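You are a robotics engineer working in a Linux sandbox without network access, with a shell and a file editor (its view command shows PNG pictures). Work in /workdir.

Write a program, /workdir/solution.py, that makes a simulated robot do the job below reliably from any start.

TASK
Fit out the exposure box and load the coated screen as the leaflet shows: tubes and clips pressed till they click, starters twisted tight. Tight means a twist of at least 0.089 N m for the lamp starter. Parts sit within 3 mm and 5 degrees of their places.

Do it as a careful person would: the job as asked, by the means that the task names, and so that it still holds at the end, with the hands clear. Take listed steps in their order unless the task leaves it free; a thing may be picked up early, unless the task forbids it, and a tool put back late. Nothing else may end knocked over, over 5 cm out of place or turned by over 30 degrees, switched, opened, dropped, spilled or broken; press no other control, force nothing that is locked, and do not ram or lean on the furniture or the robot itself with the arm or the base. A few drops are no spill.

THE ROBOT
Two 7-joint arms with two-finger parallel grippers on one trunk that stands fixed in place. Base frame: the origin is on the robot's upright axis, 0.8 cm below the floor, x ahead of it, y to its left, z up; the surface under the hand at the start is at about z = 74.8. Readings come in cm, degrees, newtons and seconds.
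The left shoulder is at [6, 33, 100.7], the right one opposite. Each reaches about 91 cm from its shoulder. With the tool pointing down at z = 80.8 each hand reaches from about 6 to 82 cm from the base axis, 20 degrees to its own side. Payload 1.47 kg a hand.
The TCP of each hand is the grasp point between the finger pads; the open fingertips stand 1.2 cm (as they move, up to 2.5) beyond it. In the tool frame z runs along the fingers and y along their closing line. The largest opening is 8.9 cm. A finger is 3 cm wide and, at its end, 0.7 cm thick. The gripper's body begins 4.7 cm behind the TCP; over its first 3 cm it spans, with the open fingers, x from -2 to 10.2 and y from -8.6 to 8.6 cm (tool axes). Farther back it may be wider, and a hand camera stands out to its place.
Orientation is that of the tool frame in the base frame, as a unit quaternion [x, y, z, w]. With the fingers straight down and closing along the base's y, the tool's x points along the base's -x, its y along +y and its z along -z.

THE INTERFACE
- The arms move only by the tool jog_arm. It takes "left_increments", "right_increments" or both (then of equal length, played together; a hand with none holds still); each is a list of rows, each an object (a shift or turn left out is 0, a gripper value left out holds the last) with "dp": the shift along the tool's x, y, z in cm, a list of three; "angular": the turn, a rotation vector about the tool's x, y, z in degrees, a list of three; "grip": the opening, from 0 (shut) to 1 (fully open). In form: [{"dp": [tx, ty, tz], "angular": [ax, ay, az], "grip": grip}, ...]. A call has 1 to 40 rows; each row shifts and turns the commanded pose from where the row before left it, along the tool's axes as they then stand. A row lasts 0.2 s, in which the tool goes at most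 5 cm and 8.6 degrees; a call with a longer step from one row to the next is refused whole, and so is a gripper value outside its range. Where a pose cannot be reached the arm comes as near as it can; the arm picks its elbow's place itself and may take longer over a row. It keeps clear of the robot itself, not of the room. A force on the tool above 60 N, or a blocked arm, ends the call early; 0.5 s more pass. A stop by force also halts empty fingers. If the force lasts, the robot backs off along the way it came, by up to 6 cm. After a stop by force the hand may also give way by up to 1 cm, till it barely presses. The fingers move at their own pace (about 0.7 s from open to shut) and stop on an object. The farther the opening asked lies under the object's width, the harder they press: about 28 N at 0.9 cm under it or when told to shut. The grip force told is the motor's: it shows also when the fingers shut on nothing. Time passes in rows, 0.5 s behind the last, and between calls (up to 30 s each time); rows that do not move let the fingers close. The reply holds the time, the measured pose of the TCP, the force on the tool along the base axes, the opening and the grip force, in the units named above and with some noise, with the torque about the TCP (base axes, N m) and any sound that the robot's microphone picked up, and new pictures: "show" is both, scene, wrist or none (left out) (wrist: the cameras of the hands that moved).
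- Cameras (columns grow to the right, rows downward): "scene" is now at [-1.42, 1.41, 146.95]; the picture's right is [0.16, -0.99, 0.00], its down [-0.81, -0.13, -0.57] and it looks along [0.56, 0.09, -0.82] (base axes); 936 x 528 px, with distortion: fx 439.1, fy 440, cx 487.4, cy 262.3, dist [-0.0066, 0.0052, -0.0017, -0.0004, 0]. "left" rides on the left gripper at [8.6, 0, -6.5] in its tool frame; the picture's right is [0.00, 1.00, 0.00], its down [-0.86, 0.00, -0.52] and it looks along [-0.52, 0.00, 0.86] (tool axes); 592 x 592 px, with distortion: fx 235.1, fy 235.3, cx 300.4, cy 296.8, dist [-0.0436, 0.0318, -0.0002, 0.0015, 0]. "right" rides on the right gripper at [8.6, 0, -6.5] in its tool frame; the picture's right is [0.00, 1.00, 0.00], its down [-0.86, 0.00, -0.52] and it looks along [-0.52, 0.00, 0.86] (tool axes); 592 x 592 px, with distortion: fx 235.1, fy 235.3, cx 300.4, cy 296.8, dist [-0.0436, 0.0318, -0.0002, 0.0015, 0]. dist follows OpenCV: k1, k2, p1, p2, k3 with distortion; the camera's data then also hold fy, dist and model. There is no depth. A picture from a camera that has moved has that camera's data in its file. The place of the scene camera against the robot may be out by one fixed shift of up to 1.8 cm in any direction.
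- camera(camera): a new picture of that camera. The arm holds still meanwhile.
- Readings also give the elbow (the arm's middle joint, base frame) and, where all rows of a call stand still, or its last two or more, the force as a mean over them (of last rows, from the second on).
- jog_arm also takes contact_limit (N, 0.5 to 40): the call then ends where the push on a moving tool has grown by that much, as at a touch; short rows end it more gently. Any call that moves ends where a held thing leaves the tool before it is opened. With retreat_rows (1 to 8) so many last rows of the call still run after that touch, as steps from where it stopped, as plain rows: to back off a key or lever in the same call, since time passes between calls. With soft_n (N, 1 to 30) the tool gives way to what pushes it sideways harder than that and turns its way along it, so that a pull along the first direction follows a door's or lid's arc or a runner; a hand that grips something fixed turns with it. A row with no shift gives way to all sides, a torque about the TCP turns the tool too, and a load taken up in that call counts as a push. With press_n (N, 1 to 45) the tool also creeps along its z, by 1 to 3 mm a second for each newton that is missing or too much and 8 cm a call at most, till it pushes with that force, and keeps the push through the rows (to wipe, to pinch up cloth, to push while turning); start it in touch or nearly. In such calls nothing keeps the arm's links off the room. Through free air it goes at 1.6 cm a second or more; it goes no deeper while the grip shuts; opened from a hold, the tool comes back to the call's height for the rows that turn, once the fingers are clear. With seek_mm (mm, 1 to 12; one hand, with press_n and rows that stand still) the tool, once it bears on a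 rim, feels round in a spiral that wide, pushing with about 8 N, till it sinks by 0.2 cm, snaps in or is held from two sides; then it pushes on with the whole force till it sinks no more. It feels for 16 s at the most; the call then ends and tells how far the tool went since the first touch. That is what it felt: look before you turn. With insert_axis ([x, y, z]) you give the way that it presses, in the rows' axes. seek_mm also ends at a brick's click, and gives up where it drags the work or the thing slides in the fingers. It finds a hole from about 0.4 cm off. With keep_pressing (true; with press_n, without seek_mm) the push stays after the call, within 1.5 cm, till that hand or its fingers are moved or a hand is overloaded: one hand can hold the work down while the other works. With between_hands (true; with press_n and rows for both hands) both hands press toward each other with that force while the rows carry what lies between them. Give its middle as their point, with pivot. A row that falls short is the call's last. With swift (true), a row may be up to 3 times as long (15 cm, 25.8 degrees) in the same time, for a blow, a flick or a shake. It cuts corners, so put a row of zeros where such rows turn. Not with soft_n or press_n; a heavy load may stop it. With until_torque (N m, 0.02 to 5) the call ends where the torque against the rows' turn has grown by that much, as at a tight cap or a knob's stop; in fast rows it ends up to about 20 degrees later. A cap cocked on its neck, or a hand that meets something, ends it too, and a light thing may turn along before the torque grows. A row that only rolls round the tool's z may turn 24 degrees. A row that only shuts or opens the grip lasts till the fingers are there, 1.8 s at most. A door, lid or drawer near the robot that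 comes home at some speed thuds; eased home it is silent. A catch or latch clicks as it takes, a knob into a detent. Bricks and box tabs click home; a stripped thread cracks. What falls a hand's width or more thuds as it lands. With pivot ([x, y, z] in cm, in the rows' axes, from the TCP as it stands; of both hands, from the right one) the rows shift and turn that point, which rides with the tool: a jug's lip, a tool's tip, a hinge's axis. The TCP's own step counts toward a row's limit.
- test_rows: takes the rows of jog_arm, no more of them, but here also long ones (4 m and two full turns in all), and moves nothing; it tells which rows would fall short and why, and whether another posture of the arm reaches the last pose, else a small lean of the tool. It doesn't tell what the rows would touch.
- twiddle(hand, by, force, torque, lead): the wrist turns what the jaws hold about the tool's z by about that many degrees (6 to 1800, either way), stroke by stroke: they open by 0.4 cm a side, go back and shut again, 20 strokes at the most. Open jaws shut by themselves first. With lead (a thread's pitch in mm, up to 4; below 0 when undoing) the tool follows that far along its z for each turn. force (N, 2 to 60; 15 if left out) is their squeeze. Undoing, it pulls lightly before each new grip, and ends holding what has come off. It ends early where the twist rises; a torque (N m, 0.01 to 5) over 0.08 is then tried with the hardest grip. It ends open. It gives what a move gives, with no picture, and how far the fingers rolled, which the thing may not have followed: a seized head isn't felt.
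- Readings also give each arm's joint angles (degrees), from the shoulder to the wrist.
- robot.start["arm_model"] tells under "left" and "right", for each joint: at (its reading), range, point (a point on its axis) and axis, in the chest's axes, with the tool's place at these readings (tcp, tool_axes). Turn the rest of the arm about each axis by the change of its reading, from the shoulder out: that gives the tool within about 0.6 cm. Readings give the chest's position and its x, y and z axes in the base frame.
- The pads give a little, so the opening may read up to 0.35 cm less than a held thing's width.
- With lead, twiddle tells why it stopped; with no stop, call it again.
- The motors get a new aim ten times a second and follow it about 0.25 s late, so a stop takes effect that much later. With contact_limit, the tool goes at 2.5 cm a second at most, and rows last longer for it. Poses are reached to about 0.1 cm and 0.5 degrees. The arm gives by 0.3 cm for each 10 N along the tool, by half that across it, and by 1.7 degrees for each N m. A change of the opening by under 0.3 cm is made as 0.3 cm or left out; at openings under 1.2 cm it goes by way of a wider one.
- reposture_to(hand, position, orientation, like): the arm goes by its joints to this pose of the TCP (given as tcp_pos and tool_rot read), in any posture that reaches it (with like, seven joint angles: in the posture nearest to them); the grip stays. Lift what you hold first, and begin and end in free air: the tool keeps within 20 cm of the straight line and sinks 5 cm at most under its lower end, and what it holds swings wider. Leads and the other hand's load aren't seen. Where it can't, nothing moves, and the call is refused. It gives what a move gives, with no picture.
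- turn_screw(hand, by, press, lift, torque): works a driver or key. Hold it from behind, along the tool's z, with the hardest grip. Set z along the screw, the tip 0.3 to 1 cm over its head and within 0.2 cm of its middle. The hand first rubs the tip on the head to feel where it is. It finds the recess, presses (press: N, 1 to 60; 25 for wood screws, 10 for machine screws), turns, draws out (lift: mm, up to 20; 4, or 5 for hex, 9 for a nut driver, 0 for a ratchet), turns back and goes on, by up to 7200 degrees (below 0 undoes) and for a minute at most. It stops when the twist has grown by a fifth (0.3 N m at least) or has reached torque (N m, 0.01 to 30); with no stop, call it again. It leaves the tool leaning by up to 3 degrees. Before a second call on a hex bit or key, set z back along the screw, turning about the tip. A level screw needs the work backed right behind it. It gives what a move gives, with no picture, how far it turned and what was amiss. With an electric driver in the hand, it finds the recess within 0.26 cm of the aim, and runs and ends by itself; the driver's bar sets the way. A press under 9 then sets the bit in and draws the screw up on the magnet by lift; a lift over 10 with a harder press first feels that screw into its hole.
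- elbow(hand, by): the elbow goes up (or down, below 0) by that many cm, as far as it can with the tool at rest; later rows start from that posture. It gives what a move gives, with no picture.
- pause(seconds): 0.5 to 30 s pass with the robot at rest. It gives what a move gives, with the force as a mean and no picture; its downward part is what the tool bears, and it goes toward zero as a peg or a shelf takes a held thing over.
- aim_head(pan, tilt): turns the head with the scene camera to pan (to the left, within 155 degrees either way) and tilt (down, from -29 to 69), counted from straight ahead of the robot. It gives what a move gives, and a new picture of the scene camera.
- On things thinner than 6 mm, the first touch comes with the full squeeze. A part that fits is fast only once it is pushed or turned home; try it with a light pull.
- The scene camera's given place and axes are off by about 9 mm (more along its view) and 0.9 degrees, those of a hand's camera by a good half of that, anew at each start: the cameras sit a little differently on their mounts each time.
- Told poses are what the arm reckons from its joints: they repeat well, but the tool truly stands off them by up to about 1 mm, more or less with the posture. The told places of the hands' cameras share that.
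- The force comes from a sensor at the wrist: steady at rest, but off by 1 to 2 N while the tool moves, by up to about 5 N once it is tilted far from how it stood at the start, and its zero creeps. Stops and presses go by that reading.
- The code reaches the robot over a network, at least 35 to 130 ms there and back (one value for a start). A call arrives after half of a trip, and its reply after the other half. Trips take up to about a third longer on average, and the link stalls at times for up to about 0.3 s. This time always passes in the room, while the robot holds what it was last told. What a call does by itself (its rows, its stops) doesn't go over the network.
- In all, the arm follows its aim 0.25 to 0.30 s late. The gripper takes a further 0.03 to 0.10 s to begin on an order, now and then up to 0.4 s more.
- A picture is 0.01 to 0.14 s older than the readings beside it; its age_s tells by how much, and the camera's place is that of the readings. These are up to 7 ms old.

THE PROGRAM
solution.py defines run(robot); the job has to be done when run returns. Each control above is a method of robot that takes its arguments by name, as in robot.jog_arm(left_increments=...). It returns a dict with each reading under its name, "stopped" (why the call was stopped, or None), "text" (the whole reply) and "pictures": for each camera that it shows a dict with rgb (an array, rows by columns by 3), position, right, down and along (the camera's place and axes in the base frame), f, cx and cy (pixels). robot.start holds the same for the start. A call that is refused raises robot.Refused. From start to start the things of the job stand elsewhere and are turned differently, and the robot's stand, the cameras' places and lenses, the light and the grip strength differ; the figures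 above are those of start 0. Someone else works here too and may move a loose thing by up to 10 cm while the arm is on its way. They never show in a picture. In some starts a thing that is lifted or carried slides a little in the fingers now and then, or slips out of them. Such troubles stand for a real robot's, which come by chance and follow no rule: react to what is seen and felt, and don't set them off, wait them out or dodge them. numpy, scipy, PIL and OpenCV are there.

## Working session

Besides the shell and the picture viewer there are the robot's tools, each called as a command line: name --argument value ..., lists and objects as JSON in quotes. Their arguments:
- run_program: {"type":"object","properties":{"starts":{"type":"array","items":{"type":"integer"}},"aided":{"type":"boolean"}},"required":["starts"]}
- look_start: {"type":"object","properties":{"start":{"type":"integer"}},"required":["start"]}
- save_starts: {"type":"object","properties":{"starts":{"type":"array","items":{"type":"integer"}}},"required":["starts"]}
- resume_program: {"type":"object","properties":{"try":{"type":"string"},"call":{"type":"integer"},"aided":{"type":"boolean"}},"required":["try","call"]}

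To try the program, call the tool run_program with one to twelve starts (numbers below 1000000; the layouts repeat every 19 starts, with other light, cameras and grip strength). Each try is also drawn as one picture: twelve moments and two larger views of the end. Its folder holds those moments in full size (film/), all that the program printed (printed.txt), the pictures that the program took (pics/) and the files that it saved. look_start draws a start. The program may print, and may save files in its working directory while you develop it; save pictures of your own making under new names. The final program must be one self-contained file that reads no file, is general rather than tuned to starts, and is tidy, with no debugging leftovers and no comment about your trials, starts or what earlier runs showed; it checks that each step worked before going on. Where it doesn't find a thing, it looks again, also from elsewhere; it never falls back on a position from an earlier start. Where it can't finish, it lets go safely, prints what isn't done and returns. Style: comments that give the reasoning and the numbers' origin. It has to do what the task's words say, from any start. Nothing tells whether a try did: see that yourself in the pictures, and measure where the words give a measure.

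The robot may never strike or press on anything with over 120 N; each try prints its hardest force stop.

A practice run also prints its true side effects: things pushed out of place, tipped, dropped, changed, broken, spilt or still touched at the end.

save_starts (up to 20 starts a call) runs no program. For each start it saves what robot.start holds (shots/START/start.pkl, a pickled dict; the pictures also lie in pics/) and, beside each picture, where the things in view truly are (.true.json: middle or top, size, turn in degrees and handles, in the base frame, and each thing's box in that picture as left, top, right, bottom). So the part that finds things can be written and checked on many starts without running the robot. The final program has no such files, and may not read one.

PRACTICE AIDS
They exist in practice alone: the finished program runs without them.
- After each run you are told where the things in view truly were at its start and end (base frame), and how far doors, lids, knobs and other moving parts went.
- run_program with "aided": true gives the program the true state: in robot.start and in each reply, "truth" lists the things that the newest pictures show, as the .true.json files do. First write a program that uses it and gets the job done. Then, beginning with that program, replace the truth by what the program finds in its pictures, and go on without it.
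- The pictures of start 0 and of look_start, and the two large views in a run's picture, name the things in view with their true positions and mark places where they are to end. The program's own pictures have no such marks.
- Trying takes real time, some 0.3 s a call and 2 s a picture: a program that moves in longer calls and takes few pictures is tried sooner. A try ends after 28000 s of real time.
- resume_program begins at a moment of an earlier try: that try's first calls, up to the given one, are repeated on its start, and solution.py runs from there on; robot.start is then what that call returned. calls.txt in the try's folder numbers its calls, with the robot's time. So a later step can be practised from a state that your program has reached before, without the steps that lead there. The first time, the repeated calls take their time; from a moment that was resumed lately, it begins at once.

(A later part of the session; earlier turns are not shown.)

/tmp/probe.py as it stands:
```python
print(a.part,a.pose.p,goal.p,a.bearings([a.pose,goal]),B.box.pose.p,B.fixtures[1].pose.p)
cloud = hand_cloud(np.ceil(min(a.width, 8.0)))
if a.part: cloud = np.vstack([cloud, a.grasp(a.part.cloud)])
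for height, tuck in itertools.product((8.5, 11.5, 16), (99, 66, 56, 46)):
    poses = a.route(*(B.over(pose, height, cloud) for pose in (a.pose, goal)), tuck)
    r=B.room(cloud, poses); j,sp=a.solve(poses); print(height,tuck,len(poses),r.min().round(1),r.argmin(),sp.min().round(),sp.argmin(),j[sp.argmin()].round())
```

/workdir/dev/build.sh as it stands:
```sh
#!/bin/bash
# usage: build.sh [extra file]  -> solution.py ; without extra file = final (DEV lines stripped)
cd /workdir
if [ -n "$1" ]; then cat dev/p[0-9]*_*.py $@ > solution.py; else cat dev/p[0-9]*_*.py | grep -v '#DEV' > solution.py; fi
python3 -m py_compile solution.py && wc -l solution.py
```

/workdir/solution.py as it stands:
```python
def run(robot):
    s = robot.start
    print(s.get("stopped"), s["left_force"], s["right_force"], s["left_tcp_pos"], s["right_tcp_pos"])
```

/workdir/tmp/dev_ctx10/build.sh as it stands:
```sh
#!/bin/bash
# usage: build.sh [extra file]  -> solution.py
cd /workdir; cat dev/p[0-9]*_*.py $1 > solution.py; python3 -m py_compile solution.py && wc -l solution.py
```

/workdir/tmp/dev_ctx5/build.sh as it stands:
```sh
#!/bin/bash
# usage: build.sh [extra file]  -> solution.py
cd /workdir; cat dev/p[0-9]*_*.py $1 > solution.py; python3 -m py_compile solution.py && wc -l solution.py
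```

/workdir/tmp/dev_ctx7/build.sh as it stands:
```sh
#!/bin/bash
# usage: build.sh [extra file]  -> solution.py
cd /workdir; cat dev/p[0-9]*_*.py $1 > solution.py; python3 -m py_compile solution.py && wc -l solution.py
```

```bash
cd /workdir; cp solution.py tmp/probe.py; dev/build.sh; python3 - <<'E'
T=[(int(l.split()[0]),float(l.split()[1]),l.split()[3]) for l in open('/workdir/data/053_start156/calls.txt')]
print(' '.join('%d:%.1f'%(n,t-T[i][1]) for i,(n,t,k) in enumerate(T[1:]) if 532<n<595))
E
```

```text
2053 solution.py
533:0.8 534:1.8 535:0.8 536:1.4 537:0.9 538:1.0 539:1.2 540:1.1 541:1.2 542:1.2 543:1.2 544:1.2 545:1.1 546:1.0 547:1.2 548:2.1 549:0.8 550:1.6 551:1.6 552:0.8 553:1.3 554:0.8 555:0.8 556:1.1 557:1.2 558:0.8 559:0.8 560:0.8 561:1.0 562:1.5 563:3.0 564:0.8 565:1.8 566:0.8 567:1.3 568:0.8 569:0.8 570:1.2 571:1.2 572:1.1 573:1.2 574:1.2 575:1.2 576:17.8 577:1.1 578:1.1 579:1.2 580:1.2 581:4.0 582:4.0 583:4.0 584:1.1 585:1.2 586:1.2 587:1.2 588:1.2 589:1.0 590:1.1 591:7.2 592:0.8 593:2.0 594:2.6
```

```bash
cd /workdir; cp tmp/probe.py solution.py
```

```text
(no output)
```

resume_program --try "runs/053_start156" --call 794

```text
start 156: the program ran to its end; ended at 1278 s after 0 calls; force stops 0; side effects: ex right is still touched; picture: runs/057_start156/film.png
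truly, at the start (base frame, cm): exposure box middle [62.3, -2.3, 78.7], turned -12.0 degrees; acrylic pane middle [62.4, 35.8, 76.9], turned -99.0 degrees; coated screen middle [85.1, 32.1, 76.5], turned -99.0 degrees; pressure pad middle [71.5, -41.7, 78.2], turned -130.0 degrees; steel weight middle [61.3, -27.5, 78.5], turned 76.0 degrees; steel weight middle [59.3, -35.3, 78.5], turned 76.0 degrees; lamp tube middle [37.7, -32.5, 76.7], turned -104.0 degrees; lamp tube middle [42.3, -33.6, 76.7], turned -104.0 degrees; lamp tube middle [46.9, -34.7, 76.7], turned -104.0 degrees; lamp starter middle [55.5, -21.1, 76.2], turned 80.0 degrees; lamp starter middle [54.2, -30.3, 77.2], turned 76.0 degrees; lamp starter middle [52.9, -35.5, 77.2], turned 76.0 degrees; pane clip middle [41.7, -18.6, 76.2], turned -63.0 degrees; pane clip middle [51.9, -48.7, 76.3], turned -94.0 degrees; pane clip middle [57.8, -42.8, 76.3], turned 76.0 degrees; pane clip middle [58.5, -60.7, 75.7], turned 40.0 degrees
truly, at the end (base frame, cm): exposure box middle [62.3, -2.3, 78.7], turned -12.0 degrees; acrylic pane middle [62.3, -2.4, 82.5], turned -12.0 degrees; coated screen middle [62.7, -1.9, 83.1], turned 168.0 degrees; pressure pad middle [71.1, -33.3, 78.1], turned -126.0 degrees; steel weight middle [59.7, -24.8, 78.5], turned 83.0 degrees; steel weight middle [58.5, -32.5, 78.5], turned 83.0 degrees; lamp tube middle [60.6, 4.4, 77.9], turned 168.0 degrees; lamp tube middle [59.3, -1.7, 77.9], turned 168.0 degrees; lamp tube middle [58.0, -7.7, 77.9], turned 168.0 degrees; lamp starter middle [75.5, 1.3, 78.6], turned -62.0 degrees; lamp starter middle [74.2, -4.8, 78.6], turned 109.0 degrees; lamp starter middle [72.9, -10.9, 78.6], turned -25.0 degrees; pane clip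 middle [75.7, 8.3, 82.4], turned 11.0 degrees; pane clip middle [70.3, -17.4, 82.4], turned -58.0 degrees; pane clip middle [54.2, 12.8, 82.4], turned 159.0 degrees; pane clip middle [48.8, -12.8, 82.4], turned 86.0 degrees
None [-0.1, -0.5, -0.3] [5.5, 3.5, 37.5] [28.28, 56.7, 104.82] [61.6, -46.54, 77.21]
```

```bash
cd /workdir; dev/build.sh
```

```text
2053 solution.py
```

```bash
cd /workdir; cp tmp/probe.py solution.py
```

```text
(no output)
```

resume_program --try "runs/053_start156" --call 91

```text
start 156: the program ran to its end; ended at 183 s after 0 calls; force stops 0; side effects: none; picture: runs/058_start156/film.png
truly, at the start (base frame, cm): exposure box middle [62.3, -2.3, 78.7], turned -12.0 degrees; acrylic pane middle [62.4, 35.8, 76.9], turned -99.0 degrees; coated screen middle [85.1, 32.1, 76.5], turned -99.0 degrees; pressure pad middle [71.5, -41.7, 78.2], turned -130.0 degrees; steel weight middle [61.3, -27.5, 78.5], turned 76.0 degrees; steel weight middle [59.3, -35.3, 78.5], turned 76.0 degrees; lamp tube middle [37.7, -32.5, 76.7], turned -104.0 degrees; lamp tube middle [42.3, -33.6, 76.7], turned -104.0 degrees; lamp tube middle [46.9, -34.7, 76.7], turned -104.0 degrees; lamp starter middle [55.5, -21.1, 76.2], turned 80.0 degrees; lamp starter middle [54.2, -30.3, 77.2], turned 76.0 degrees; lamp starter middle [52.9, -35.5, 77.2], turned 76.0 degrees; pane clip middle [41.7, -18.6, 76.2], turned -63.0 degrees; pane clip middle [51.9, -48.7, 76.3], turned -94.0 degrees; pane clip middle [57.8, -42.8, 76.3], turned 76.0 degrees; pane clip middle [58.5, -60.7, 75.7], turned 40.0 degrees
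truly, at the end (base frame, cm): exposure box middle [62.3, -2.3, 78.7], turned -12.0 degrees; acrylic pane middle [62.4, 35.8, 76.9], turned -99.0 degrees; coated screen middle [85.1, 32.1, 76.5], turned -99.0 degrees; pressure pad middle [71.5, -41.7, 78.2], turned -130.0 degrees; steel weight middle [61.3, -27.5, 78.5], turned 76.0 degrees; steel weight middle [59.3, -35.3, 78.5], turned 76.0 degrees; lamp tube middle [37.7, -32.5, 76.7], turned -104.0 degrees; lamp tube middle [59.4, -1.6, 77.9], turned 168.0 degrees; lamp tube middle [46.8, -34.7, 76.7], turned -104.0 degrees; lamp starter middle [55.5, -21.1, 76.2], turned 78.0 degrees; lamp starter middle [54.2, -30.3, 77.2], turned 76.0 degrees; lamp starter middle [52.9, -35.5, 77.2], turned 76.0 degrees; pane clip middle [41.7, -18.6, 76.2], turned -63.0 degrees; pane clip middle [51.9, -48.6, 76.3], turned -94.0 degrees; pane clip middle [57.8, -42.8, 76.3], turned 76.0 degrees; pane clip middle [58.5, -60.7, 75.7], turned 40.0 degrees
None [-0.2, -0.2, 0.3] [-0.6, -0.1, -0.3] [28.59, 55.62, 105.96] [53.56, -36.27, 85.95]
```

```bash
cd /workdir; dev/build.sh; diff tmp/solution_053.py solution.py
```

```text
2053 solution.py
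1216c1216
<         if share < LIKELY:
---
>         if share < PRESENT:  # the held screen leaves only a sliver of it in view
```

```bash
cd /workdir; cp solution.py tmp/solution_059.py; awk 'length>120' solution.py; grep -h STOPPED data/0[345]*/log.txt | sed 's/.*STOPPED//; s/[0-9.]\+/N/g' | sort | uniq -c; grep -B3 "STOPPED" data/039*/log.txt data/0[45]*/log.txt | grep -B3 "STOPPED.*\(over\|above\|limit\|blocked\)" | cut -c1-170 | head -20
```

```text
    158  jog_arm  it sank and bears again, or is held from two sides; the commanded pos
     33  jog_arm  the arm was blocked; the commanded pose is now the measured one
     11  jog_arm  the force on the tool changed by as much as was asked; the commanded 
     11  jog_arm  the held thing left the tool; the commanded pose is now the measured 
```

run_program --starts '[164,165,166,167,168,169,170,171,172,173,174,175]'

```text
start 164: the program ran to its end; ended at 1137 s after 694 calls; force stops 0; side effects: none; picture: runs/059_start164/film.png
truly, at the start (base frame, cm): exposure box middle [55.0, 1.0, 78.5], turned 171.0 degrees; acrylic pane middle [51.3, 47.0, 76.7], turned -98.0 degrees; coated screen middle [82.5, 39.3, 76.3], turned 165.0 degrees; pressure pad middle [66.7, -39.1, 77.9], turned 65.0 degrees; steel weight middle [53.2, -19.8, 78.3], turned 80.0 degrees; steel weight middle [51.9, -27.7, 78.3], turned 80.0 degrees; lamp tube middle [30.1, -26.5, 76.5], turned -100.0 degrees; lamp tube middle [34.8, -27.3, 76.5], turned -100.0 degrees; lamp tube middle [39.4, -28.1, 76.5], turned -100.0 degrees; lamp starter middle [47.3, -17.8, 77.0], turned 80.0 degrees; lamp starter middle [46.4, -23.1, 77.0], turned 80.0 degrees; lamp starter middle [45.5, -28.4, 77.0], turned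 80.0 degrees; pane clip middle [44.5, -34.2, 76.1], turned 80.0 degrees; pane clip middle [43.4, -40.4, 76.1], turned 80.0 degrees; pane clip middle [55.1, -35.0, 76.1], turned -80.0 degrees; pane clip middle [53.3, -44.4, 76.1], turned -15.0 degrees
truly, at the end (base frame, cm): exposure box middle [55.0, 1.0, 78.5], turned 171.0 degrees; acrylic pane middle [55.0, 1.0, 82.3], turned -9.0 degrees; coated screen middle [55.0, 1.1, 82.4], turned 171.0 degrees; pressure pad middle [54.9, 1.0, 84.2], turned -10.0 degrees; steel weight middle [62.8, -0.3, 87.6], turned 100.0 degrees; steel weight middle [47.1, 2.3, 87.6], turned 116.0 degrees; lamp tube middle [58.0, 0.5, 77.7], turned -9.0 degrees; lamp tube middle [59.0, 6.6, 77.7], turned -9.0 degrees; lamp tube middle [57.0, -5.6, 77.7], turned -9.0 degrees; lamp starter middle [42.0, -3.2, 78.4], turned 70.0 degrees; lamp starter middle [43.9, 9.0, 78.4], turned 86.0 degrees; pane clip middle [68.0, 12.1, 82.3], turned 178.0 degrees; pane clip middle [63.8, -13.7, 82.3], turned 117.0 degrees; pane clip middle [42.0, -10.2, 82.3], turned -43.0 degrees; pane clip middle [46.2, 15.7, 82.3], turned 50.0 degrees; lamp board middle [46.5, -29.3, 75.4], turned -100.0 degrees
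Looking again, since the coated screen slipped out of the fingers.
All parts are fitted.

start 165: the program ran to its end; ended at 1537 s after 926 calls; force stops 0; side effects: none; picture: runs/059_start165/film.png
truly, at the start (base frame, cm): exposure box middle [62.2, 8.9, 77.0], turned -99.0 degrees; acrylic pane middle [55.5, 50.0, 75.2], turned -98.0 degrees; coated screen middle [81.3, 48.7, 74.8], turned 91.0 degrees; pressure pad middle [77.6, -33.5, 76.4], turned 51.0 degrees; steel weight middle [68.8, -14.3, 76.8], turned -22.0 degrees; steel weight middle [60.9, -24.2, 76.8], turned 83.0 degrees; lamp tube middle [39.2, -23.8, 75.0], turned -97.0 degrees; lamp tube middle [43.8, -24.4, 75.0], turned -97.0 degrees; lamp tube middle [48.5, -25.1, 75.0], turned -97.0 degrees; lamp starter middle [57.4, -36.9, 74.7], turned 120.0 degrees; lamp starter middle [55.3, -19.8, 75.5], turned 83.0 degrees; lamp starter middle [55.9, -24.7, 74.7], turned 105.0 degrees; pane clip middle [53.8, -31.0, 74.6], turned 83.0 degrees; pane clip middle [47.0, -38.9, 74.6], turned -16.0 degrees; pane clip middle [60.2, -31.8, 74.6], turned 83.0 degrees; pane clip middle [60.7, -46.9, 74.0], turned 74.0 degrees
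truly, at the end (base frame, cm): exposure box middle [62.2, 8.9, 77.0], turned -99.0 degrees; acrylic pane middle [62.3, 8.9, 80.8], turned -99.0 degrees; coated screen middle [62.4, 8.8, 80.9], turned -99.0 degrees; pressure pad middle [62.2, 8.9, 82.7], turned 81.0 degrees; steel weight middle [61.0, 1.1, 86.1], turned -1.0 degrees; steel weight middle [63.7, 16.7, 86.1], turned 148.0 degrees; lamp tube middle [62.7, 11.9, 76.2], turned -99.0 degrees; lamp tube middle [68.8, 10.9, 76.2], turned -99.0 degrees; lamp tube middle [56.6, 12.9, 76.2], turned -99.0 degrees; lamp starter middle [54.1, -2.1, 76.9], turned 17.0 degrees; pane clip middle [76.9, 17.7, 80.7], turned 104.0 degrees; pane clip middle [51.0, 21.9, 80.7], turned 137.0 degrees; pane clip middle [73.4, -4.0, 80.7], turned 32.0 degrees; pane clip middle [47.5, 0.1, 80.7], turned 125.0 degrees
Looking again, since the pressure pad is not where it was.
All parts are fitted.

start 166: the program ran to its end; ended at 1148 s after 712 calls; force stops 0; side effects: none; picture: runs/059_start166/film.png
truly, at the start (base frame, cm): exposure box middle [57.6, 32.6, 78.4], turned -84.0 degrees; acrylic pane middle [44.7, 72.0, 76.6], turned -87.0 degrees; coated screen middle [75.4, 78.4, 76.2], turned -13.0 degrees; pressure pad middle [83.9, 0.1, 77.8], turned 180.0 degrees; steel weight middle [65.3, 8.8, 78.2], turned 94.0 degrees; steel weight middle [65.8, 0.8, 78.2], turned 94.0 degrees; lamp tube middle [44.4, -3.1, 76.4], turned -86.0 degrees; lamp tube middle [49.1, -2.8, 76.4], turned -86.0 degrees; lamp tube middle [53.8, -2.5, 76.4], turned -86.0 degrees; lamp starter middle [59.1, 9.4, 76.9], turned 94.0 degrees; lamp starter middle [59.4, 4.0, 76.9], turned 94.0 degrees;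 lamp starter middle [59.7, -1.4, 76.9], turned 94.0 degrees; pane clip middle [60.1, -7.3, 76.0], turned 94.0 degrees; pane clip middle [57.6, -17.0, 75.9], turned 151.0 degrees; pane clip middle [66.6, -6.9, 76.0], turned 94.0 degrees; pane clip middle [68.2, -12.3, 76.0], turned 151.0 degrees
truly, at the end (base frame, cm): exposure box middle [57.5, 32.6, 78.4], turned -84.0 degrees; acrylic pane middle [57.5, 32.6, 82.2], turned 96.0 degrees; coated screen middle [57.5, 32.6, 82.3], turned -84.0 degrees; pressure pad middle [57.4, 32.5, 84.1], turned 96.0 degrees; steel weight middle [58.2, 24.6, 87.5], turned 99.0 degrees; steel weight middle [56.6, 40.5, 87.5], turned 129.0 degrees; lamp tube middle [57.2, 35.6, 77.6], turned -84.0 degrees; lamp tube middle [63.4, 36.2, 77.6], turned -84.0 degrees; lamp tube middle [51.0, 35.0, 77.6], turned -84.0 degrees; lamp starter middle [52.6, 19.8, 78.3], turned 54.0 degrees; pane clip middle [69.4, 44.9, 82.2], turned 128.0 degrees; pane clip middle [43.4, 42.2, 82.2], turned -57.0 degrees; pane clip middle [71.6, 23.0, 82.2], turned 111.0 degrees; pane clip middle [45.6, 20.3, 82.2], turned -173.0 degrees; pane board middle [54.1, 72.5, 74.8], turned -87.0 degrees
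Looking again, since the pane clip is not where it was.
All parts are fitted.

start 167: the program ran to its end; ended at 1290 s after 792 calls; force stops 0; side effects: none; picture: runs/059_start167/film.png
truly, at the start (base frame, cm): exposure box middle [59.1, 12.1, 77.1], turned -3.0 degrees; acrylic pane middle [50.8, 54.1, 75.3], turned 93.0 degrees; coated screen middle [73.9, 45.9, 74.9], turned -91.0 degrees; pressure pad middle [77.1, -30.0, 76.5], turned -93.0 degrees; steel weight middle [66.0, -9.3, 76.7], turned -131.0 degrees; steel weight middle [61.3, -22.2, 76.9], turned 88.0 degrees; lamp tube middle [39.5, -23.9, 75.1], turned -92.0 degrees; lamp tube middle [44.2, -24.1, 75.1], turned -92.0 degrees; lamp tube middle [48.9, -24.3, 75.1], turned -92.0 degrees; lamp starter middle [59.9, -30.2, 74.8], turned 80.0 degrees; lamp starter middle [55.2, -18.4, 75.6], turned 88.0 degrees; lamp starter middle [55.7, -25.4, 74.8], turned 81.0 degrees; pane clip middle [54.8, -29.7, 74.7], turned 88.0 degrees; pane clip middle [54.5, -36.0, 74.7], turned 88.0 degrees; pane clip middle [65.9, -33.1, 74.7], turned 9.0 degrees; pane clip middle [67.4, -42.2, 74.1], turned 24.0 degrees
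truly, at the end (base frame, cm): exposure box middle [59.1, 12.1, 77.1], turned -3.0 degrees; acrylic pane middle [59.1, 12.1, 80.9], turned -3.0 degrees; coated screen middle [59.1, 12.1, 81.0], turned 177.0 degrees; pressure pad middle [59.1, 12.0, 82.8], turned -3.0 degrees; steel weight middle [67.0, 11.6, 86.2], turned -178.0 degrees; steel weight middle [51.2, 12.4, 86.2], turned 114.0 degrees; lamp tube middle [56.5, 18.4, 76.3], turned -3.0 degrees; lamp tube middle [56.1, 12.2, 76.3], turned -3.0 degrees; lamp tube middle [55.8, 6.0, 76.3], turned 177.0 degrees; lamp starter middle [71.7, 17.5, 77.0], turned -72.0 degrees; pane clip middle [70.9, 24.5, 80.9], turned 84.0 degrees; pane clip middle [47.4, -0.4, 80.9], turned 129.0 degrees; pane clip middle [48.9, 25.8, 80.9], turned 21.0 degrees; pane clip middle [69.4, -1.7, 80.9], turned 110.0 degrees
All parts are fitted.

start 168: the program ran to its end; ended at 1116 s after 671 calls; force stops 0; side effects: none; picture: runs/059_start168/film.png
truly, at the start (base frame, cm): exposure box middle [46.4, 29.3, 77.5], turned -3.0 degrees; acrylic pane middle [36.9, 66.5, 75.7], turned -86.0 degrees; coated screen middle [59.9, 68.3, 75.3], turned -86.0 degrees; pressure pad middle [74.7, -4.9, 76.9], turned 55.0 degrees; steel weight middle [57.2, 9.7, 77.0], turned 89.0 degrees; steel weight middle [58.2, -1.5, 77.3], turned -178.0 degrees; lamp tube middle [35.7, -8.1, 75.4], turned -84.0 degrees; lamp tube middle [40.3, -7.7, 75.4], turned -84.0 degrees; lamp tube middle [45.0, -7.2, 75.4], turned -84.0 degrees; lamp starter middle [49.9, 4.8, 76.0], turned 96.0 degrees; lamp starter middle [50.4, -0.6, 76.0], turned 96.0 degrees; lamp starter middle [51.0, -6.0, 76.0], turned 96.0 degrees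; pane clip middle [51.5, -11.8, 75.1], turned 96.0 degrees; pane clip middle [56.6, -19.2, 75.1], turned -169.0 degrees; pane clip middle [58.0, -11.2, 75.1], turned 96.0 degrees; pane clip middle [62.4, -27.6, 74.5], turned -100.0 degrees
truly, at the end (base frame, cm): exposure box middle [46.2, 29.4, 77.5], turned -2.0 degrees; acrylic pane middle [46.1, 29.3, 81.3], turned 178.0 degrees; coated screen middle [46.1, 29.3, 81.4], turned 178.0 degrees; pressure pad middle [46.1, 29.3, 83.2], turned -2.0 degrees; steel weight middle [38.1, 29.6, 86.6], turned 127.0 degrees; steel weight middle [54.2, 29.0, 86.6], turned -150.0 degrees; lamp tube middle [43.1, 29.5, 76.7], turned -2.0 degrees; lamp tube middle [43.4, 35.7, 76.7], turned -2.0 degrees; lamp tube middle [42.9, 23.3, 76.7], turned 178.0 degrees; lamp starter middle [58.2, 22.8, 77.4], turned 64.0 degrees; lamp starter middle [58.6, 35.1, 77.4], turned 123.0 degrees; pane clip middle [56.7, 15.9, 81.2], turned 124.0 degrees; pane clip middle [35.6, 42.9, 81.2], turned 145.0 degrees; pane clip middle [57.6, 42.1, 81.2], turned 154.0 degrees; pane clip middle [34.7, 16.7, 81.2], turned -43.0 degrees; pane board middle [46.3, 67.2, 73.9], turned -86.0 degrees
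All parts are fitted.

start 169: the program ran to its end; ended at 1595 s after 949 calls; force stops 0; side effects: none; picture: runs/059_start169/film.png
truly, at the start (base frame, cm): exposure box middle [52.7, 25.0, 77.1], turned 17.0 degrees; acrylic pane middle [37.6, 60.4, 75.4], turned -71.0 degrees; coated screen middle [62.0, 70.6, 74.9], turned 90.0 degrees; pressure pad middle [81.1, -4.5, 76.6], turned 23.0 degrees; steel weight middle [70.6, 5.3, 77.0], turned 158.0 degrees; steel weight middle [64.5, -7.5, 77.0], turned 104.0 degrees; lamp tube middle [44.1, -15.3, 75.1], turned -76.0 degrees; lamp tube middle [48.7, -14.1, 75.1], turned -76.0 degrees; lamp tube middle [53.2, -12.9, 75.1], turned -76.0 degrees; lamp starter middle [68.2, -16.5, 74.9], turned 52.0 degrees; lamp starter middle [57.6, -5.5, 75.6], turned 104.0 degrees; lamp starter middle [56.8, -10.4, 74.9], turned -117.0 degrees; pane clip middle [61.9, -17.5, 74.8], turned -34.0 degrees; pane clip middle [55.6, -27.2, 74.7], turned -157.0 degrees; pane clip middle [50.0, 1.5, 74.5], turned -53.0 degrees; pane clip middle [75.5, -27.1, 74.2], turned -157.0 degrees
truly, at the end (base frame, cm): exposure box middle [52.7, 25.0, 77.1], turned 17.0 degrees; acrylic pane middle [52.7, 24.9, 81.0], turned -163.0 degrees; coated screen middle [52.6, 24.9, 81.0], turned 17.0 degrees; pressure pad middle [52.6, 24.9, 82.9], turned 17.0 degrees; steel weight middle [60.4, 27.2, 86.2], turned 175.0 degrees; steel weight middle [45.0, 22.5, 86.2], turned 122.0 degrees; lamp tube middle [49.8, 24.1, 76.3], turned 17.0 degrees; lamp tube middle [48.0, 30.0, 76.3], turned 17.0 degrees; lamp starter middle [62.6, 34.4, 77.0], turned -66.0 degrees; pane clip middle [38.4, 34.3, 80.9],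 turned 117.0 degrees; pane clip middle [59.4, 40.7, 80.9], turned 10.0 degrees; pane clip middle [67.0, 15.6, 80.9], turned 8.0 degrees; pane clip middle [45.9, 9.2, 80.9], turned -114.0 degrees; pane board middle [43.0, 62.8, 73.5], turned -76.0 degrees
Looking again, since the pane clip is not where it was.
All parts are fitted.

start 170: the program ran to its end; ended at 1463 s after 910 calls; force stops 1, the hardest at 65 N; side effects: none; picture: runs/059_start170/film.png
truly, at the start (base frame, cm): exposure box middle [51.4, 23.5, 78.3], turned -87.0 degrees; acrylic pane middle [42.4, 64.3, 76.5], turned -86.0 degrees; coated screen middle [71.8, 69.9, 76.1], turned 108.0 degrees; pressure pad middle [70.0, -18.5, 77.8], turned 101.0 degrees; steel weight middle [59.0, -0.4, 78.1], turned -141.0 degrees; steel weight middle [58.2, -11.7, 78.1], turned 80.0 degrees; lamp tube middle [35.3, -13.9, 76.2], turned -86.0 degrees; lamp tube middle [40.0, -13.6, 76.2], turned -86.0 degrees; lamp tube middle [44.7, -13.3, 76.2], turned -86.0 degrees; lamp starter middle [48.5, 2.5, 75.7], turned 127.0 degrees; lamp starter middle [50.3, -6.8, 76.8], turned 94.0 degrees; lamp starter middle [50.7, -12.2, 76.8], turned 94.0 degrees; pane clip middle [51.1, -18.0, 75.9], turned 94.0 degrees; pane clip middle [41.7, -27.4, 75.9], turned 59.0 degrees; pane clip middle [57.6, -17.6, 75.9], turned 94.0 degrees; pane clip middle [58.2, -32.5, 75.3], turned -164.0 degrees
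truly, at the end (base frame, cm): exposure box middle [51.3, 23.4, 78.3], turned -88.0 degrees; acrylic pane middle [51.3, 23.4, 82.1], turned -88.0 degrees; coated screen middle [51.4, 23.4, 82.2], turned -88.0 degrees; pressure pad middle [51.3, 23.3, 84.0], turned 92.0 degrees; steel weight middle [51.0, 31.4, 87.4], turned -110.0 degrees; steel weight middle [51.4, 15.4, 87.4], turned 97.0 degrees; lamp tube middle [44.9, 26.2, 77.5], turned -88.0 degrees; lamp tube middle [57.3, 26.6, 77.5], turned -88.0 degrees; lamp starter middle [51.7, 11.2, 78.2], turned 11.0 degrees; lamp starter middle [57.9, 11.4, 78.2], turned 52.0 degrees; lamp starter middle [45.5, 11.0, 78.2], turned 66.0 degrees; pane clip middle [64.8, 12.9, 82.0], turned 144.0 degrees; pane clip middle [63.9, 34.9, 82.0], turned 115.0 degrees; pane clip middle [37.7, 33.9, 82.0], turned -96.0 degrees; pane clip middle [38.6, 11.9, 82.0], turned -112.0 degrees; pane board middle [51.8, 65.1, 74.7], turned -86.0 degrees
All parts are fitted.

start 171: the program ran to its end; ended at 1400 s after 800 calls; force stops 0; side effects: none; picture: runs/059_start171/film.png
truly, at the start (base frame, cm): exposure box middle [46.5, 22.0, 78.7], turned -6.0 degrees; acrylic pane middle [35.3, 63.0, 77.0], turned -90.0 degrees; coated screen middle [67.6, 64.8, 76.5], turned 40.0 degrees; pressure pad middle [65.3, -19.4, 78.2], turned 102.0 degrees; steel weight middle [50.3, -0.9, 78.6], turned 90.0 degrees; steel weight middle [50.3, -8.9, 78.6], turned 90.0 degrees; lamp tube middle [28.7, -11.3, 76.7], turned -90.0 degrees; lamp tube middle [33.4, -11.3, 76.7], turned -90.0 degrees; lamp tube middle [38.1, -11.3, 76.7], turned -90.0 degrees; lamp starter middle [55.2, -17.6, 76.5], turned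 155.0 degrees; lamp starter middle [44.1, -5.3, 77.2], turned 90.0 degrees; lamp starter middle [45.1, -9.1, 76.5], turned -77.0 degrees; pane clip middle [42.7, -15.7, 76.4], turned 90.0 degrees; pane clip middle [44.0, -22.9, 76.4], turned 90.0 degrees; pane clip middle [50.6, -16.6, 76.4], turned 90.0 degrees; pane clip middle [54.7, -31.6, 75.8], turned -8.0 degrees
truly, at the end (base frame, cm): exposure box middle [46.5, 22.0, 78.7], turned -6.0 degrees; acrylic pane middle [46.5, 22.0, 82.6], turned 174.0 degrees; coated screen middle [46.5, 22.0, 82.6], turned -6.0 degrees; pressure pad middle [46.4, 21.9, 84.5], turned -7.0 degrees; steel weight middle [54.4, 21.1, 87.8], turned 128.0 degrees; steel weight middle [38.5, 22.8, 87.8], turned 113.0 degrees; lamp tube middle [43.5, 22.3, 77.9], turned -6.0 degrees; lamp tube middle [44.2, 28.5, 77.9], turned -7.0 degrees; lamp tube middle [42.8, 16.2, 77.9], turned -6.0 degrees; lamp starter middle [59.3, 26.8, 78.6], turned -29.0 degrees; pane clip middle [37.0, 36.2, 82.5], turned 166.0 degrees; pane clip middle [58.8, 33.8, 82.5], turned 150.0 degrees; pane clip middle [34.1, 10.2, 82.5], turned 100.0 degrees; pane clip middle [56.0, 7.8, 82.5], turned 27.0 degrees; pane board middle [44.7, 62.9, 75.1], turned -90.0 degrees
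Looking again, since the acrylic pane slipped out of the fingers.
Looking again, since the pane clip seems to lie differently at each look.
All parts are fitted.

start 172: the program ran to its end; ended at 1464 s after 917 calls; force stops 0; side effects: none; picture: runs/059_start172/film.png
truly, at the start (base frame, cm): exposure box middle [48.7, 20.7, 77.2], turned -91.0 degrees; acrylic pane middle [43.5, 61.4, 75.4], turned -91.0 degrees; coated screen middle [75.7, 64.3, 74.9], turned 64.0 degrees; pressure pad middle [71.3, -18.8, 76.6], turned 77.0 degrees; steel weight middle [67.8, 1.1, 76.7], turned 97.0 degrees; steel weight middle [55.5, -10.9, 77.0], turned 155.0 degrees; lamp tube middle [33.3, -13.9, 75.1], turned -91.0 degrees; lamp tube middle [38.0, -14.0, 75.1], turned -91.0 degrees; lamp tube middle [42.7, -14.1, 75.1], turned -91.0 degrees; lamp starter middle [49.0, -2.8, 75.7], turned 89.0 degrees; lamp starter middle [48.8, -8.2, 75.7], turned 89.0 degrees; lamp starter middle [47.1, -11.7, 74.9], turned 10.0 degrees; pane clip middle [41.0, 0.3, 74.7], turned 119.0 degrees; pane clip middle [48.4, -25.8, 74.8], turned 89.0 degrees; pane clip middle [59.0, -19.7, 74.8], turned -143.0 degrees; pane clip middle [59.9, -29.7, 74.6], turned 162.0 degrees
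truly, at the end (base frame, cm): exposure box middle [48.7, 20.7, 77.2], turned -92.0 degrees; acrylic pane middle [48.6, 20.7, 81.0], turned -92.0 degrees; coated screen middle [48.6, 20.8, 81.1], turned -91.0 degrees; pressure pad middle [48.7, 20.8, 82.9], turned 89.0 degrees; steel weight middle [48.8, 28.7, 86.3], turned 122.0 degrees; steel weight middle [48.4, 12.7, 86.3], turned 169.0 degrees; lamp tube middle [55.0, 23.6, 76.4], turned -92.0 degrees; lamp tube middle [42.6, 23.9, 76.4], turned -92.0 degrees; lamp starter middle [42.1, 8.7, 77.1], turned 57.0 degrees; lamp starter middle [48.3, 8.6, 77.1], turned 102.0 degrees; lamp starter middle [54.5, 8.4, 77.1], turned -25.0 degrees; pane clip middle [62.1, 31.4, 80.9], turned -158.0 degrees; pane clip middle [35.9, 32.1, 80.9], turned 39.0 degrees; pane clip middle [35.3, 10.1, 80.9], turned -99.0 degrees; pane clip middle [61.5, 9.4, 80.9], turned 146.0 degrees; pane board middle [52.9, 61.2, 73.6], turned -91.0 degrees
All parts are fitted.

start 173: the program ran to its end; ended at 1194 s after 753 calls; force stops 0; side effects: none; picture: runs/059_start173/film.png
truly, at the start (base frame, cm): exposure box middle [63.0, 26.4, 78.7], turned 170.0 degrees; acrylic pane middle [64.7, 69.6, 77.0], turned -104.0 degrees; coated screen middle [87.1, 64.1, 76.5], turned -104.0 degrees; pressure pad middle [73.3, -9.6, 78.2], turned -101.0 degrees; steel weight middle [65.6, 2.7, 78.6], turned 79.0 degrees; steel weight middle [64.0, -5.2, 78.6], turned 79.0 degrees; lamp tube middle [42.3, -3.4, 76.7], turned -101.0 degrees; lamp tube middle [46.9, -4.3, 76.7], turned -101.0 degrees; lamp tube middle [51.5, -5.2, 76.7], turned -101.0 degrees; lamp starter middle [49.5, 8.8, 76.5], turned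 -4.0 degrees; lamp starter middle [58.6, -0.4, 77.2], turned 79.0 degrees; lamp starter middle [55.6, -6.1, 76.5], turned 31.0 degrees; pane clip middle [56.9, -12.2, 76.4], turned -115.0 degrees; pane clip middle [43.9, -18.5, 76.2], turned -161.0 degrees; pane clip middle [62.8, -12.8, 76.4], turned 79.0 degrees; pane clip middle [63.3, -30.6, 75.8], turned -53.0 degrees
truly, at the end (base frame, cm): exposure box middle [62.8, 26.4, 78.7], turned 170.0 degrees; acrylic pane middle [62.8, 26.5, 82.6], turned 170.0 degrees; coated screen middle [62.9, 26.4, 82.6], turned 170.0 degrees; pressure pad middle [62.8, 26.4, 84.5], turned -10.0 degrees; steel weight middle [70.8, 25.1, 87.8], turned 99.0 degrees; steel weight middle [55.0, 27.7, 87.8], turned 99.0 degrees; lamp tube middle [64.7, 19.8, 77.9], turned -9.0 degrees; lamp tube middle [66.8, 32.0, 77.9], turned -10.0 degrees; lamp starter middle [51.9, 34.6, 78.6], turned -16.0 degrees; lamp starter middle [49.8, 22.4, 78.6], turned -61.0 degrees; pane clip middle [71.5, 11.6, 82.5], turned -93.0 degrees; pane clip middle [54.2, 41.2, 82.5], turned -55.0 degrees; pane clip middle [75.9, 37.5, 82.5], turned 126.0 degrees; pane clip middle [49.8, 15.4, 82.5], turned -4.0 degrees
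All parts are fitted.

start 174: the program ran to its end; ended at 1430 s after 883 calls; force stops 0; side effects: none; picture: runs/059_start174/film.png
truly, at the start (base frame, cm): exposure box middle [62.5, 14.6, 77.5], turned 156.0 degrees; acrylic pane middle [66.2, 56.3, 75.7], turned -105.0 degrees; coated screen middle [88.9, 53.0, 75.3], turned 80.0 degrees; pressure pad middle [72.2, -24.0, 77.0], turned -104.0 degrees; steel weight middle [65.1, -11.4, 77.3], turned 76.0 degrees; steel weight middle [64.1, -20.7, 77.3], turned -105.0 degrees; lamp tube middle [41.5, -16.4, 75.5], turned -104.0 degrees; lamp tube middle [46.1, -17.5, 75.5], turned -104.0 degrees; lamp tube middle [50.7, -18.6, 75.5], turned -104.0 degrees; lamp starter middle [57.9, -8.2, 75.3], turned -12.0 degrees; lamp starter middle [58.0, -14.2, 76.0], turned 76.0 degrees; lamp starter middle [56.7, -19.4, 76.0], turned 76.0 degrees; pane clip middle [55.3, -25.1, 75.1], turned 76.0 degrees; pane clip middle [49.3, -33.1, 75.1], turned -7.0 degrees; pane clip middle [61.6, -26.7, 75.1], turned 76.0 degrees; pane clip middle [55.2, -42.1, 74.5], turned 48.0 degrees
truly, at the end (base frame, cm): exposure box middle [62.5, 14.6, 77.5], turned 156.0 degrees; acrylic pane middle [62.5, 14.6, 81.3], turned 156.0 degrees; coated screen middle [62.5, 14.7, 81.4], turned -24.0 degrees; pressure pad middle [62.6, 14.6, 83.2], turned -24.0 degrees; steel weight middle [69.8, 11.4, 86.6], turned 82.0 degrees; steel weight middle [55.4, 18.0, 86.6], turned -100.0 degrees; lamp tube middle [67.8, 19.0, 76.7], turned -24.0 degrees; lamp tube middle [62.6, 7.7, 76.7], turned -24.0 degrees; lamp starter middle [53.9, 25.3, 77.4], turned -49.0 degrees; lamp starter middle [48.8, 14.0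, 77.4], turned 52.0 degrees; pane clip middle [77.9, 22.0, 81.3], turned 103.0 degrees; pane clip middle [57.9, 31.1, 81.3], turned -17.0 degrees; pane clip middle [47.0, 7.2, 81.3], turned 115.0 degrees; pane clip middle [67.1, -1.9, 81.3], turned 87.0 degrees
All parts are fitted.

start 175: the program ran to its end; ended at 1220 s after 738 calls; force stops 0; side effects: none; picture: runs/059_start175/film.png
truly, at the start (base frame, cm): exposure box middle [62.3, -2.3, 78.7], turned -12.0 degrees; acrylic pane middle [62.4, 35.8, 76.9], turned -99.0 degrees; coated screen middle [85.1, 32.1, 76.5], turned -99.0 degrees; pressure pad middle [71.5, -41.7, 78.2], turned -130.0 degrees; steel weight middle [61.3, -27.5, 78.5], turned 76.0 degrees; steel weight middle [59.3, -35.3, 78.5], turned 76.0 degrees; lamp tube middle [37.7, -32.5, 76.7], turned -104.0 degrees; lamp tube middle [42.3, -33.6, 76.7], turned -104.0 degrees; lamp tube middle [46.9, -34.7, 76.7], turned -104.0 degrees; lamp starter middle [55.7, -21.2, 76.2], turned 45.0 degrees; lamp starter middle [54.2, -30.3, 77.2], turned 76.0 degrees; lamp starter middle [52.9, -35.5, 77.2], turned 76.0 degrees; pane clip middle [41.7, -18.6, 76.2], turned -63.0 degrees; pane clip middle [51.9, -48.7, 76.3], turned -94.0 degrees; pane clip middle [57.8, -42.8, 76.3], turned 76.0 degrees; pane clip middle [58.5, -60.7, 75.7], turned 40.0 degrees
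truly, at the end (base frame, cm): exposure box middle [62.3, -2.3, 78.7], turned -12.0 degrees; acrylic pane middle [62.3, -2.4, 82.5], turned -12.0 degrees; coated screen middle [62.3, -2.4, 82.6], turned 168.0 degrees; pressure pad middle [62.2, -2.3, 84.4], turned 168.0 degrees; steel weight middle [70.2, -3.9, 87.8], turned 49.0 degrees; steel weight middle [54.4, -0.6, 87.8], turned 109.0 degrees; lamp tube middle [58.1, -7.7, 77.9], turned 168.0 degrees; lamp tube middle [60.6, 4.4, 77.9], turned 168.0 degrees; lamp tube middle [59.3, -1.7, 77.9], turned 168.0 degrees; lamp starter middle [75.5, 1.2, 78.6], turned -77.0 degrees; pane clip middle [75.8, 8.2, 82.4], turned 13.0 degrees; pane clip middle [48.8, -12.8, 82.4], turned -64.0 degrees; pane clip middle [54.2, 12.8, 82.4], turned 139.0 degrees; pane clip middle [70.3, -17.4, 82.4], turned 87.0 degrees; lamp board middle [53.9, -36.5, 75.6], turned -104.0 degrees
All parts are fitted.
```

```bash
cd /workdir && cmp solution.py tmp/solution_059.py && echo same && wc -l solution.py && ls runs | tail -30 && cat tmp/chk053.py | head -80
```

```text
same
2053 solution.py
053_start152
053_start153
053_start154
053_start155
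053_start156
053_start157
053_start158
053_start159
053_start160
053_start161
053_start162
053_start163
054_start156
054_start163
055_start156
056_start156
057_start156
058_start156
059_start164
059_start165
059_start166
059_start167
059_start168
059_start169
059_start170
059_start171
059_start172
059_start173
059_start174
059_start175
import numpy as np
D={152:("46.4 22.1 78.7 -6;46.3 22.1 82.6 174;46.4 22.1 82.6 -6;46.4 22.1 84.5 -6","38.4 22.9 87.8;54.3 21.2 87.8","36.8 36.2 82.5;58.7 33.9 82.5;34.1 10.2 82.5;55.9 7.9 82.5","43.4 22.4 77.9;44.0 28.5 77.9;42.7 16.2 77.9","59.1 27.0 78.6"),
153:("48.7 20.7 77.2 -91;48.6 20.7 81.0 -91;48.7 20.7 81.1 -91;48.8 20.8 82.9 89","48.8 28.7 86.3;48.6 12.8 86.3","62.0 31.4 80.9;35.8 32.0 80.9;35.3 10.0 80.9;61.5 9.4 80.9","54.9 23.6 76.4;42.6 23.9 76.4","42.2 8.7 77.1;48.4 8.5 77.1;54.6 8.4 77.1"),
154:("62.9 26.4 78.7 170;62.9 26.5 82.6 170;63.0 26.5 82.6 170;63.0 26.5 84.5 -10","70.7 25.1 87.8;55.1 27.9 87.8","54.3 41.2 82.5;71.5 11.6 82.5;76.0 37.5 82.5;49.8 15.4 82.5","66.9 32.0 77.9;64.8 19.8 77.9","50.9 28.5 78.6;51.9 34.6 78.6;49.8 22.4 78.6"),
155:("62.5 14.7 77.5 155;62.5 14.7 81.3 155;62.5 14.7 81.4 -25;62.5 14.7 83.2 -25","69.8 11.4 86.6;55.3 18.0 86.6","67.1 -1.8 81.3;77.9 22.0 81.3;47.0 7.3 81.3;57.9 31.1 81.3","62.6 7.8 76.7;67.8 19.1 76.7","54.0 25.4 77.4;51.4 19.7 77.4;48.8 14.1 77.4"),
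156:("62.2 -2.3 78.7 -12;62.2 -2.3 82.5 -12;62.1 -2.4 82.6 168;62.3 -2.3 84.4 168","70.2 -4.0 87.8;54.5 -.5 87.8","75.7 8.3 82.4;70.3 -17.4 82.4;54.2 12.8 82.4;48.8 -12.8 82.4","60.6 4.4 77.9;59.3 -1.7 77.9;58.0 -7.7 77.9","nan nan nan"),
157:("59.8 11.4 77.5 167;59.8 11.4 81.3 167;59.8 11.3 81.4 168;59.8 11.3 83.2 -13","67.7 9.6 86.6;52.0 13.2 86.6","73.5 21.6 81.2;52.1 26.6 81.2;67.6 -3.9 81.2;46.1 1.1 81.2","62.7 10.7 76.7;64.1 16.7 76.7;61.3 4.6 76.7","49.3 20.1 77.4;46.5 8.1 77.4"),
158:("54.8 21.5 78.8 -94;54.8 21.4 82.7 86;54.9 21.5 82.7 -94;54.8 21.5 84.6 87","54.3 13.6 87.9;55.3 29.4 87.9","68.6 31.6 82.6;42.4 33.2 82.6;67.2 9.7 82.6;41.0 11.3 82.6","48.8 24.8 78.1;61.2 24.1 78.1","47.9 9.7 78.8;60.2 8.9 78.8"),
159:("56.5 11.4 77.5 -90;56.5 11.3 81.4 -90;56.6 11.2 81.4 90;56.4 11.3 83.3 -91","56.5 19.4 86.6;56.4 3.4 86.6","69.5 .3 81.3;69.6 22.3 81.3;43.4 22.5 81.3;43.3 .5 81.3","62.7 14.4 76.7;50.3 14.4 76.7","62.6 -.8 77.4;50.2 -.8 77.4"),
160:("50.6 17.7 78.8 -92;50.5 17.7 82.7 -92;50.6 17.7 82.7 -92;50.6 17.6 84.6 -92","50.4 9.7 87.9;50.9 25.6 87.9","64.1 28.2 82.6;63.3 6.2 82.6;37.9 29.1 82.6;37.1 7.2 82.6","56.9 20.5 78.0;44.5 20.9 78.0","56.3 5.3 78.7;44.0 5.7 78.7;50.2 5.5 78.7"),
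161:("49.7 25.2 77.3 -75;49.6 25.1 81.1 -75;49.7 25.1 81.2 -75;49.6 25.2 83.0 105","51.7 17.5 86.4;47.5 32.9 86.4","65.2 18.0 81.1;59.5 39.2 81.1;34.2 32.5 81.1;39.9 11.2 81.1","54.9 29.7 76.5;42.9 26.5 76.5","58.8 15.0 77.2;52.8 13.4 77.2;46.8 11.8 77.2"),
162:("51.5 25.8 78.7 -83;51.5 25.7 82.5 -83;51.5 25.7 82.6 97;51.5 25.6 84.4 -83","52.5 17.7 87.8;50.7 33.5 87.8","63.2 38.3 82.5;37.2 35.2 82.5;65.8 16.4 82.5;39.8 13.3 82.5","45.0 28.0 77.9;57.3 29.5 77.9","46.8 13.0 78.6;59.1 14.4 78.6"),
163:("46.9 26.7 77.0 -76;46.8 26.6 80.8 -76;46.8 26.6 80.9 105;46.8 26.6 82.7 -75","49.0 18.9 86.1;44.8 34.4 86.1","31.4 34.1 80.8;56.8 40.6 80.8;62.3 19.3 80.8;36.9 12.8 80.8","52.1 31.2 76.2;40.1 28.1 76.2","49.9 14.9 76.9;55.9 16.4 76.9;43.9 13.3 76.9")}
A=lambda s:np.array([[float(x) for x in r.split()] for r in s.split(';')])
S=[[(8,0),(-8,0)],[(j*11,k*13.1) for j in(-1,1) for k in(-1,1)],[(-3,y) for y in(-6.2,0,6.2)],[(12.2,y) for y in(-6.2,0,6.2)]]
for s,r in D.items():
    M=A(r[0]); b=M[0]
    def offs(i,yaw):
        a=np.radians(yaw); R=np.array([[np.cos(a),-np.sin(a)],[np.sin(a),np.cos(a)]]); L=(A(r[i+1])[:,:2]-b[:2])@R
        return np.linalg.norm(L[:,None]-np.array(S[i]),axis=2).min(1)
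    yaw=min(b[3]+np.linspace(-.5,.5,11),key=lambda y:offs(1,y).sum())
    print(s,'pane/screen/pad',np.linalg.norm(M[1:,:2]-b[:2],axis=1).round(2),'deg',np.abs((M[1:,3]-b[3]+90)%180-90).max(),*('%s %.2f z%+.1f'%(n,offs(i,yaw).max(),(A(r[i+1])[:,2]-b[2]).max()) for i,n in enumerate(('weight','clip','tube','starter'))))
```

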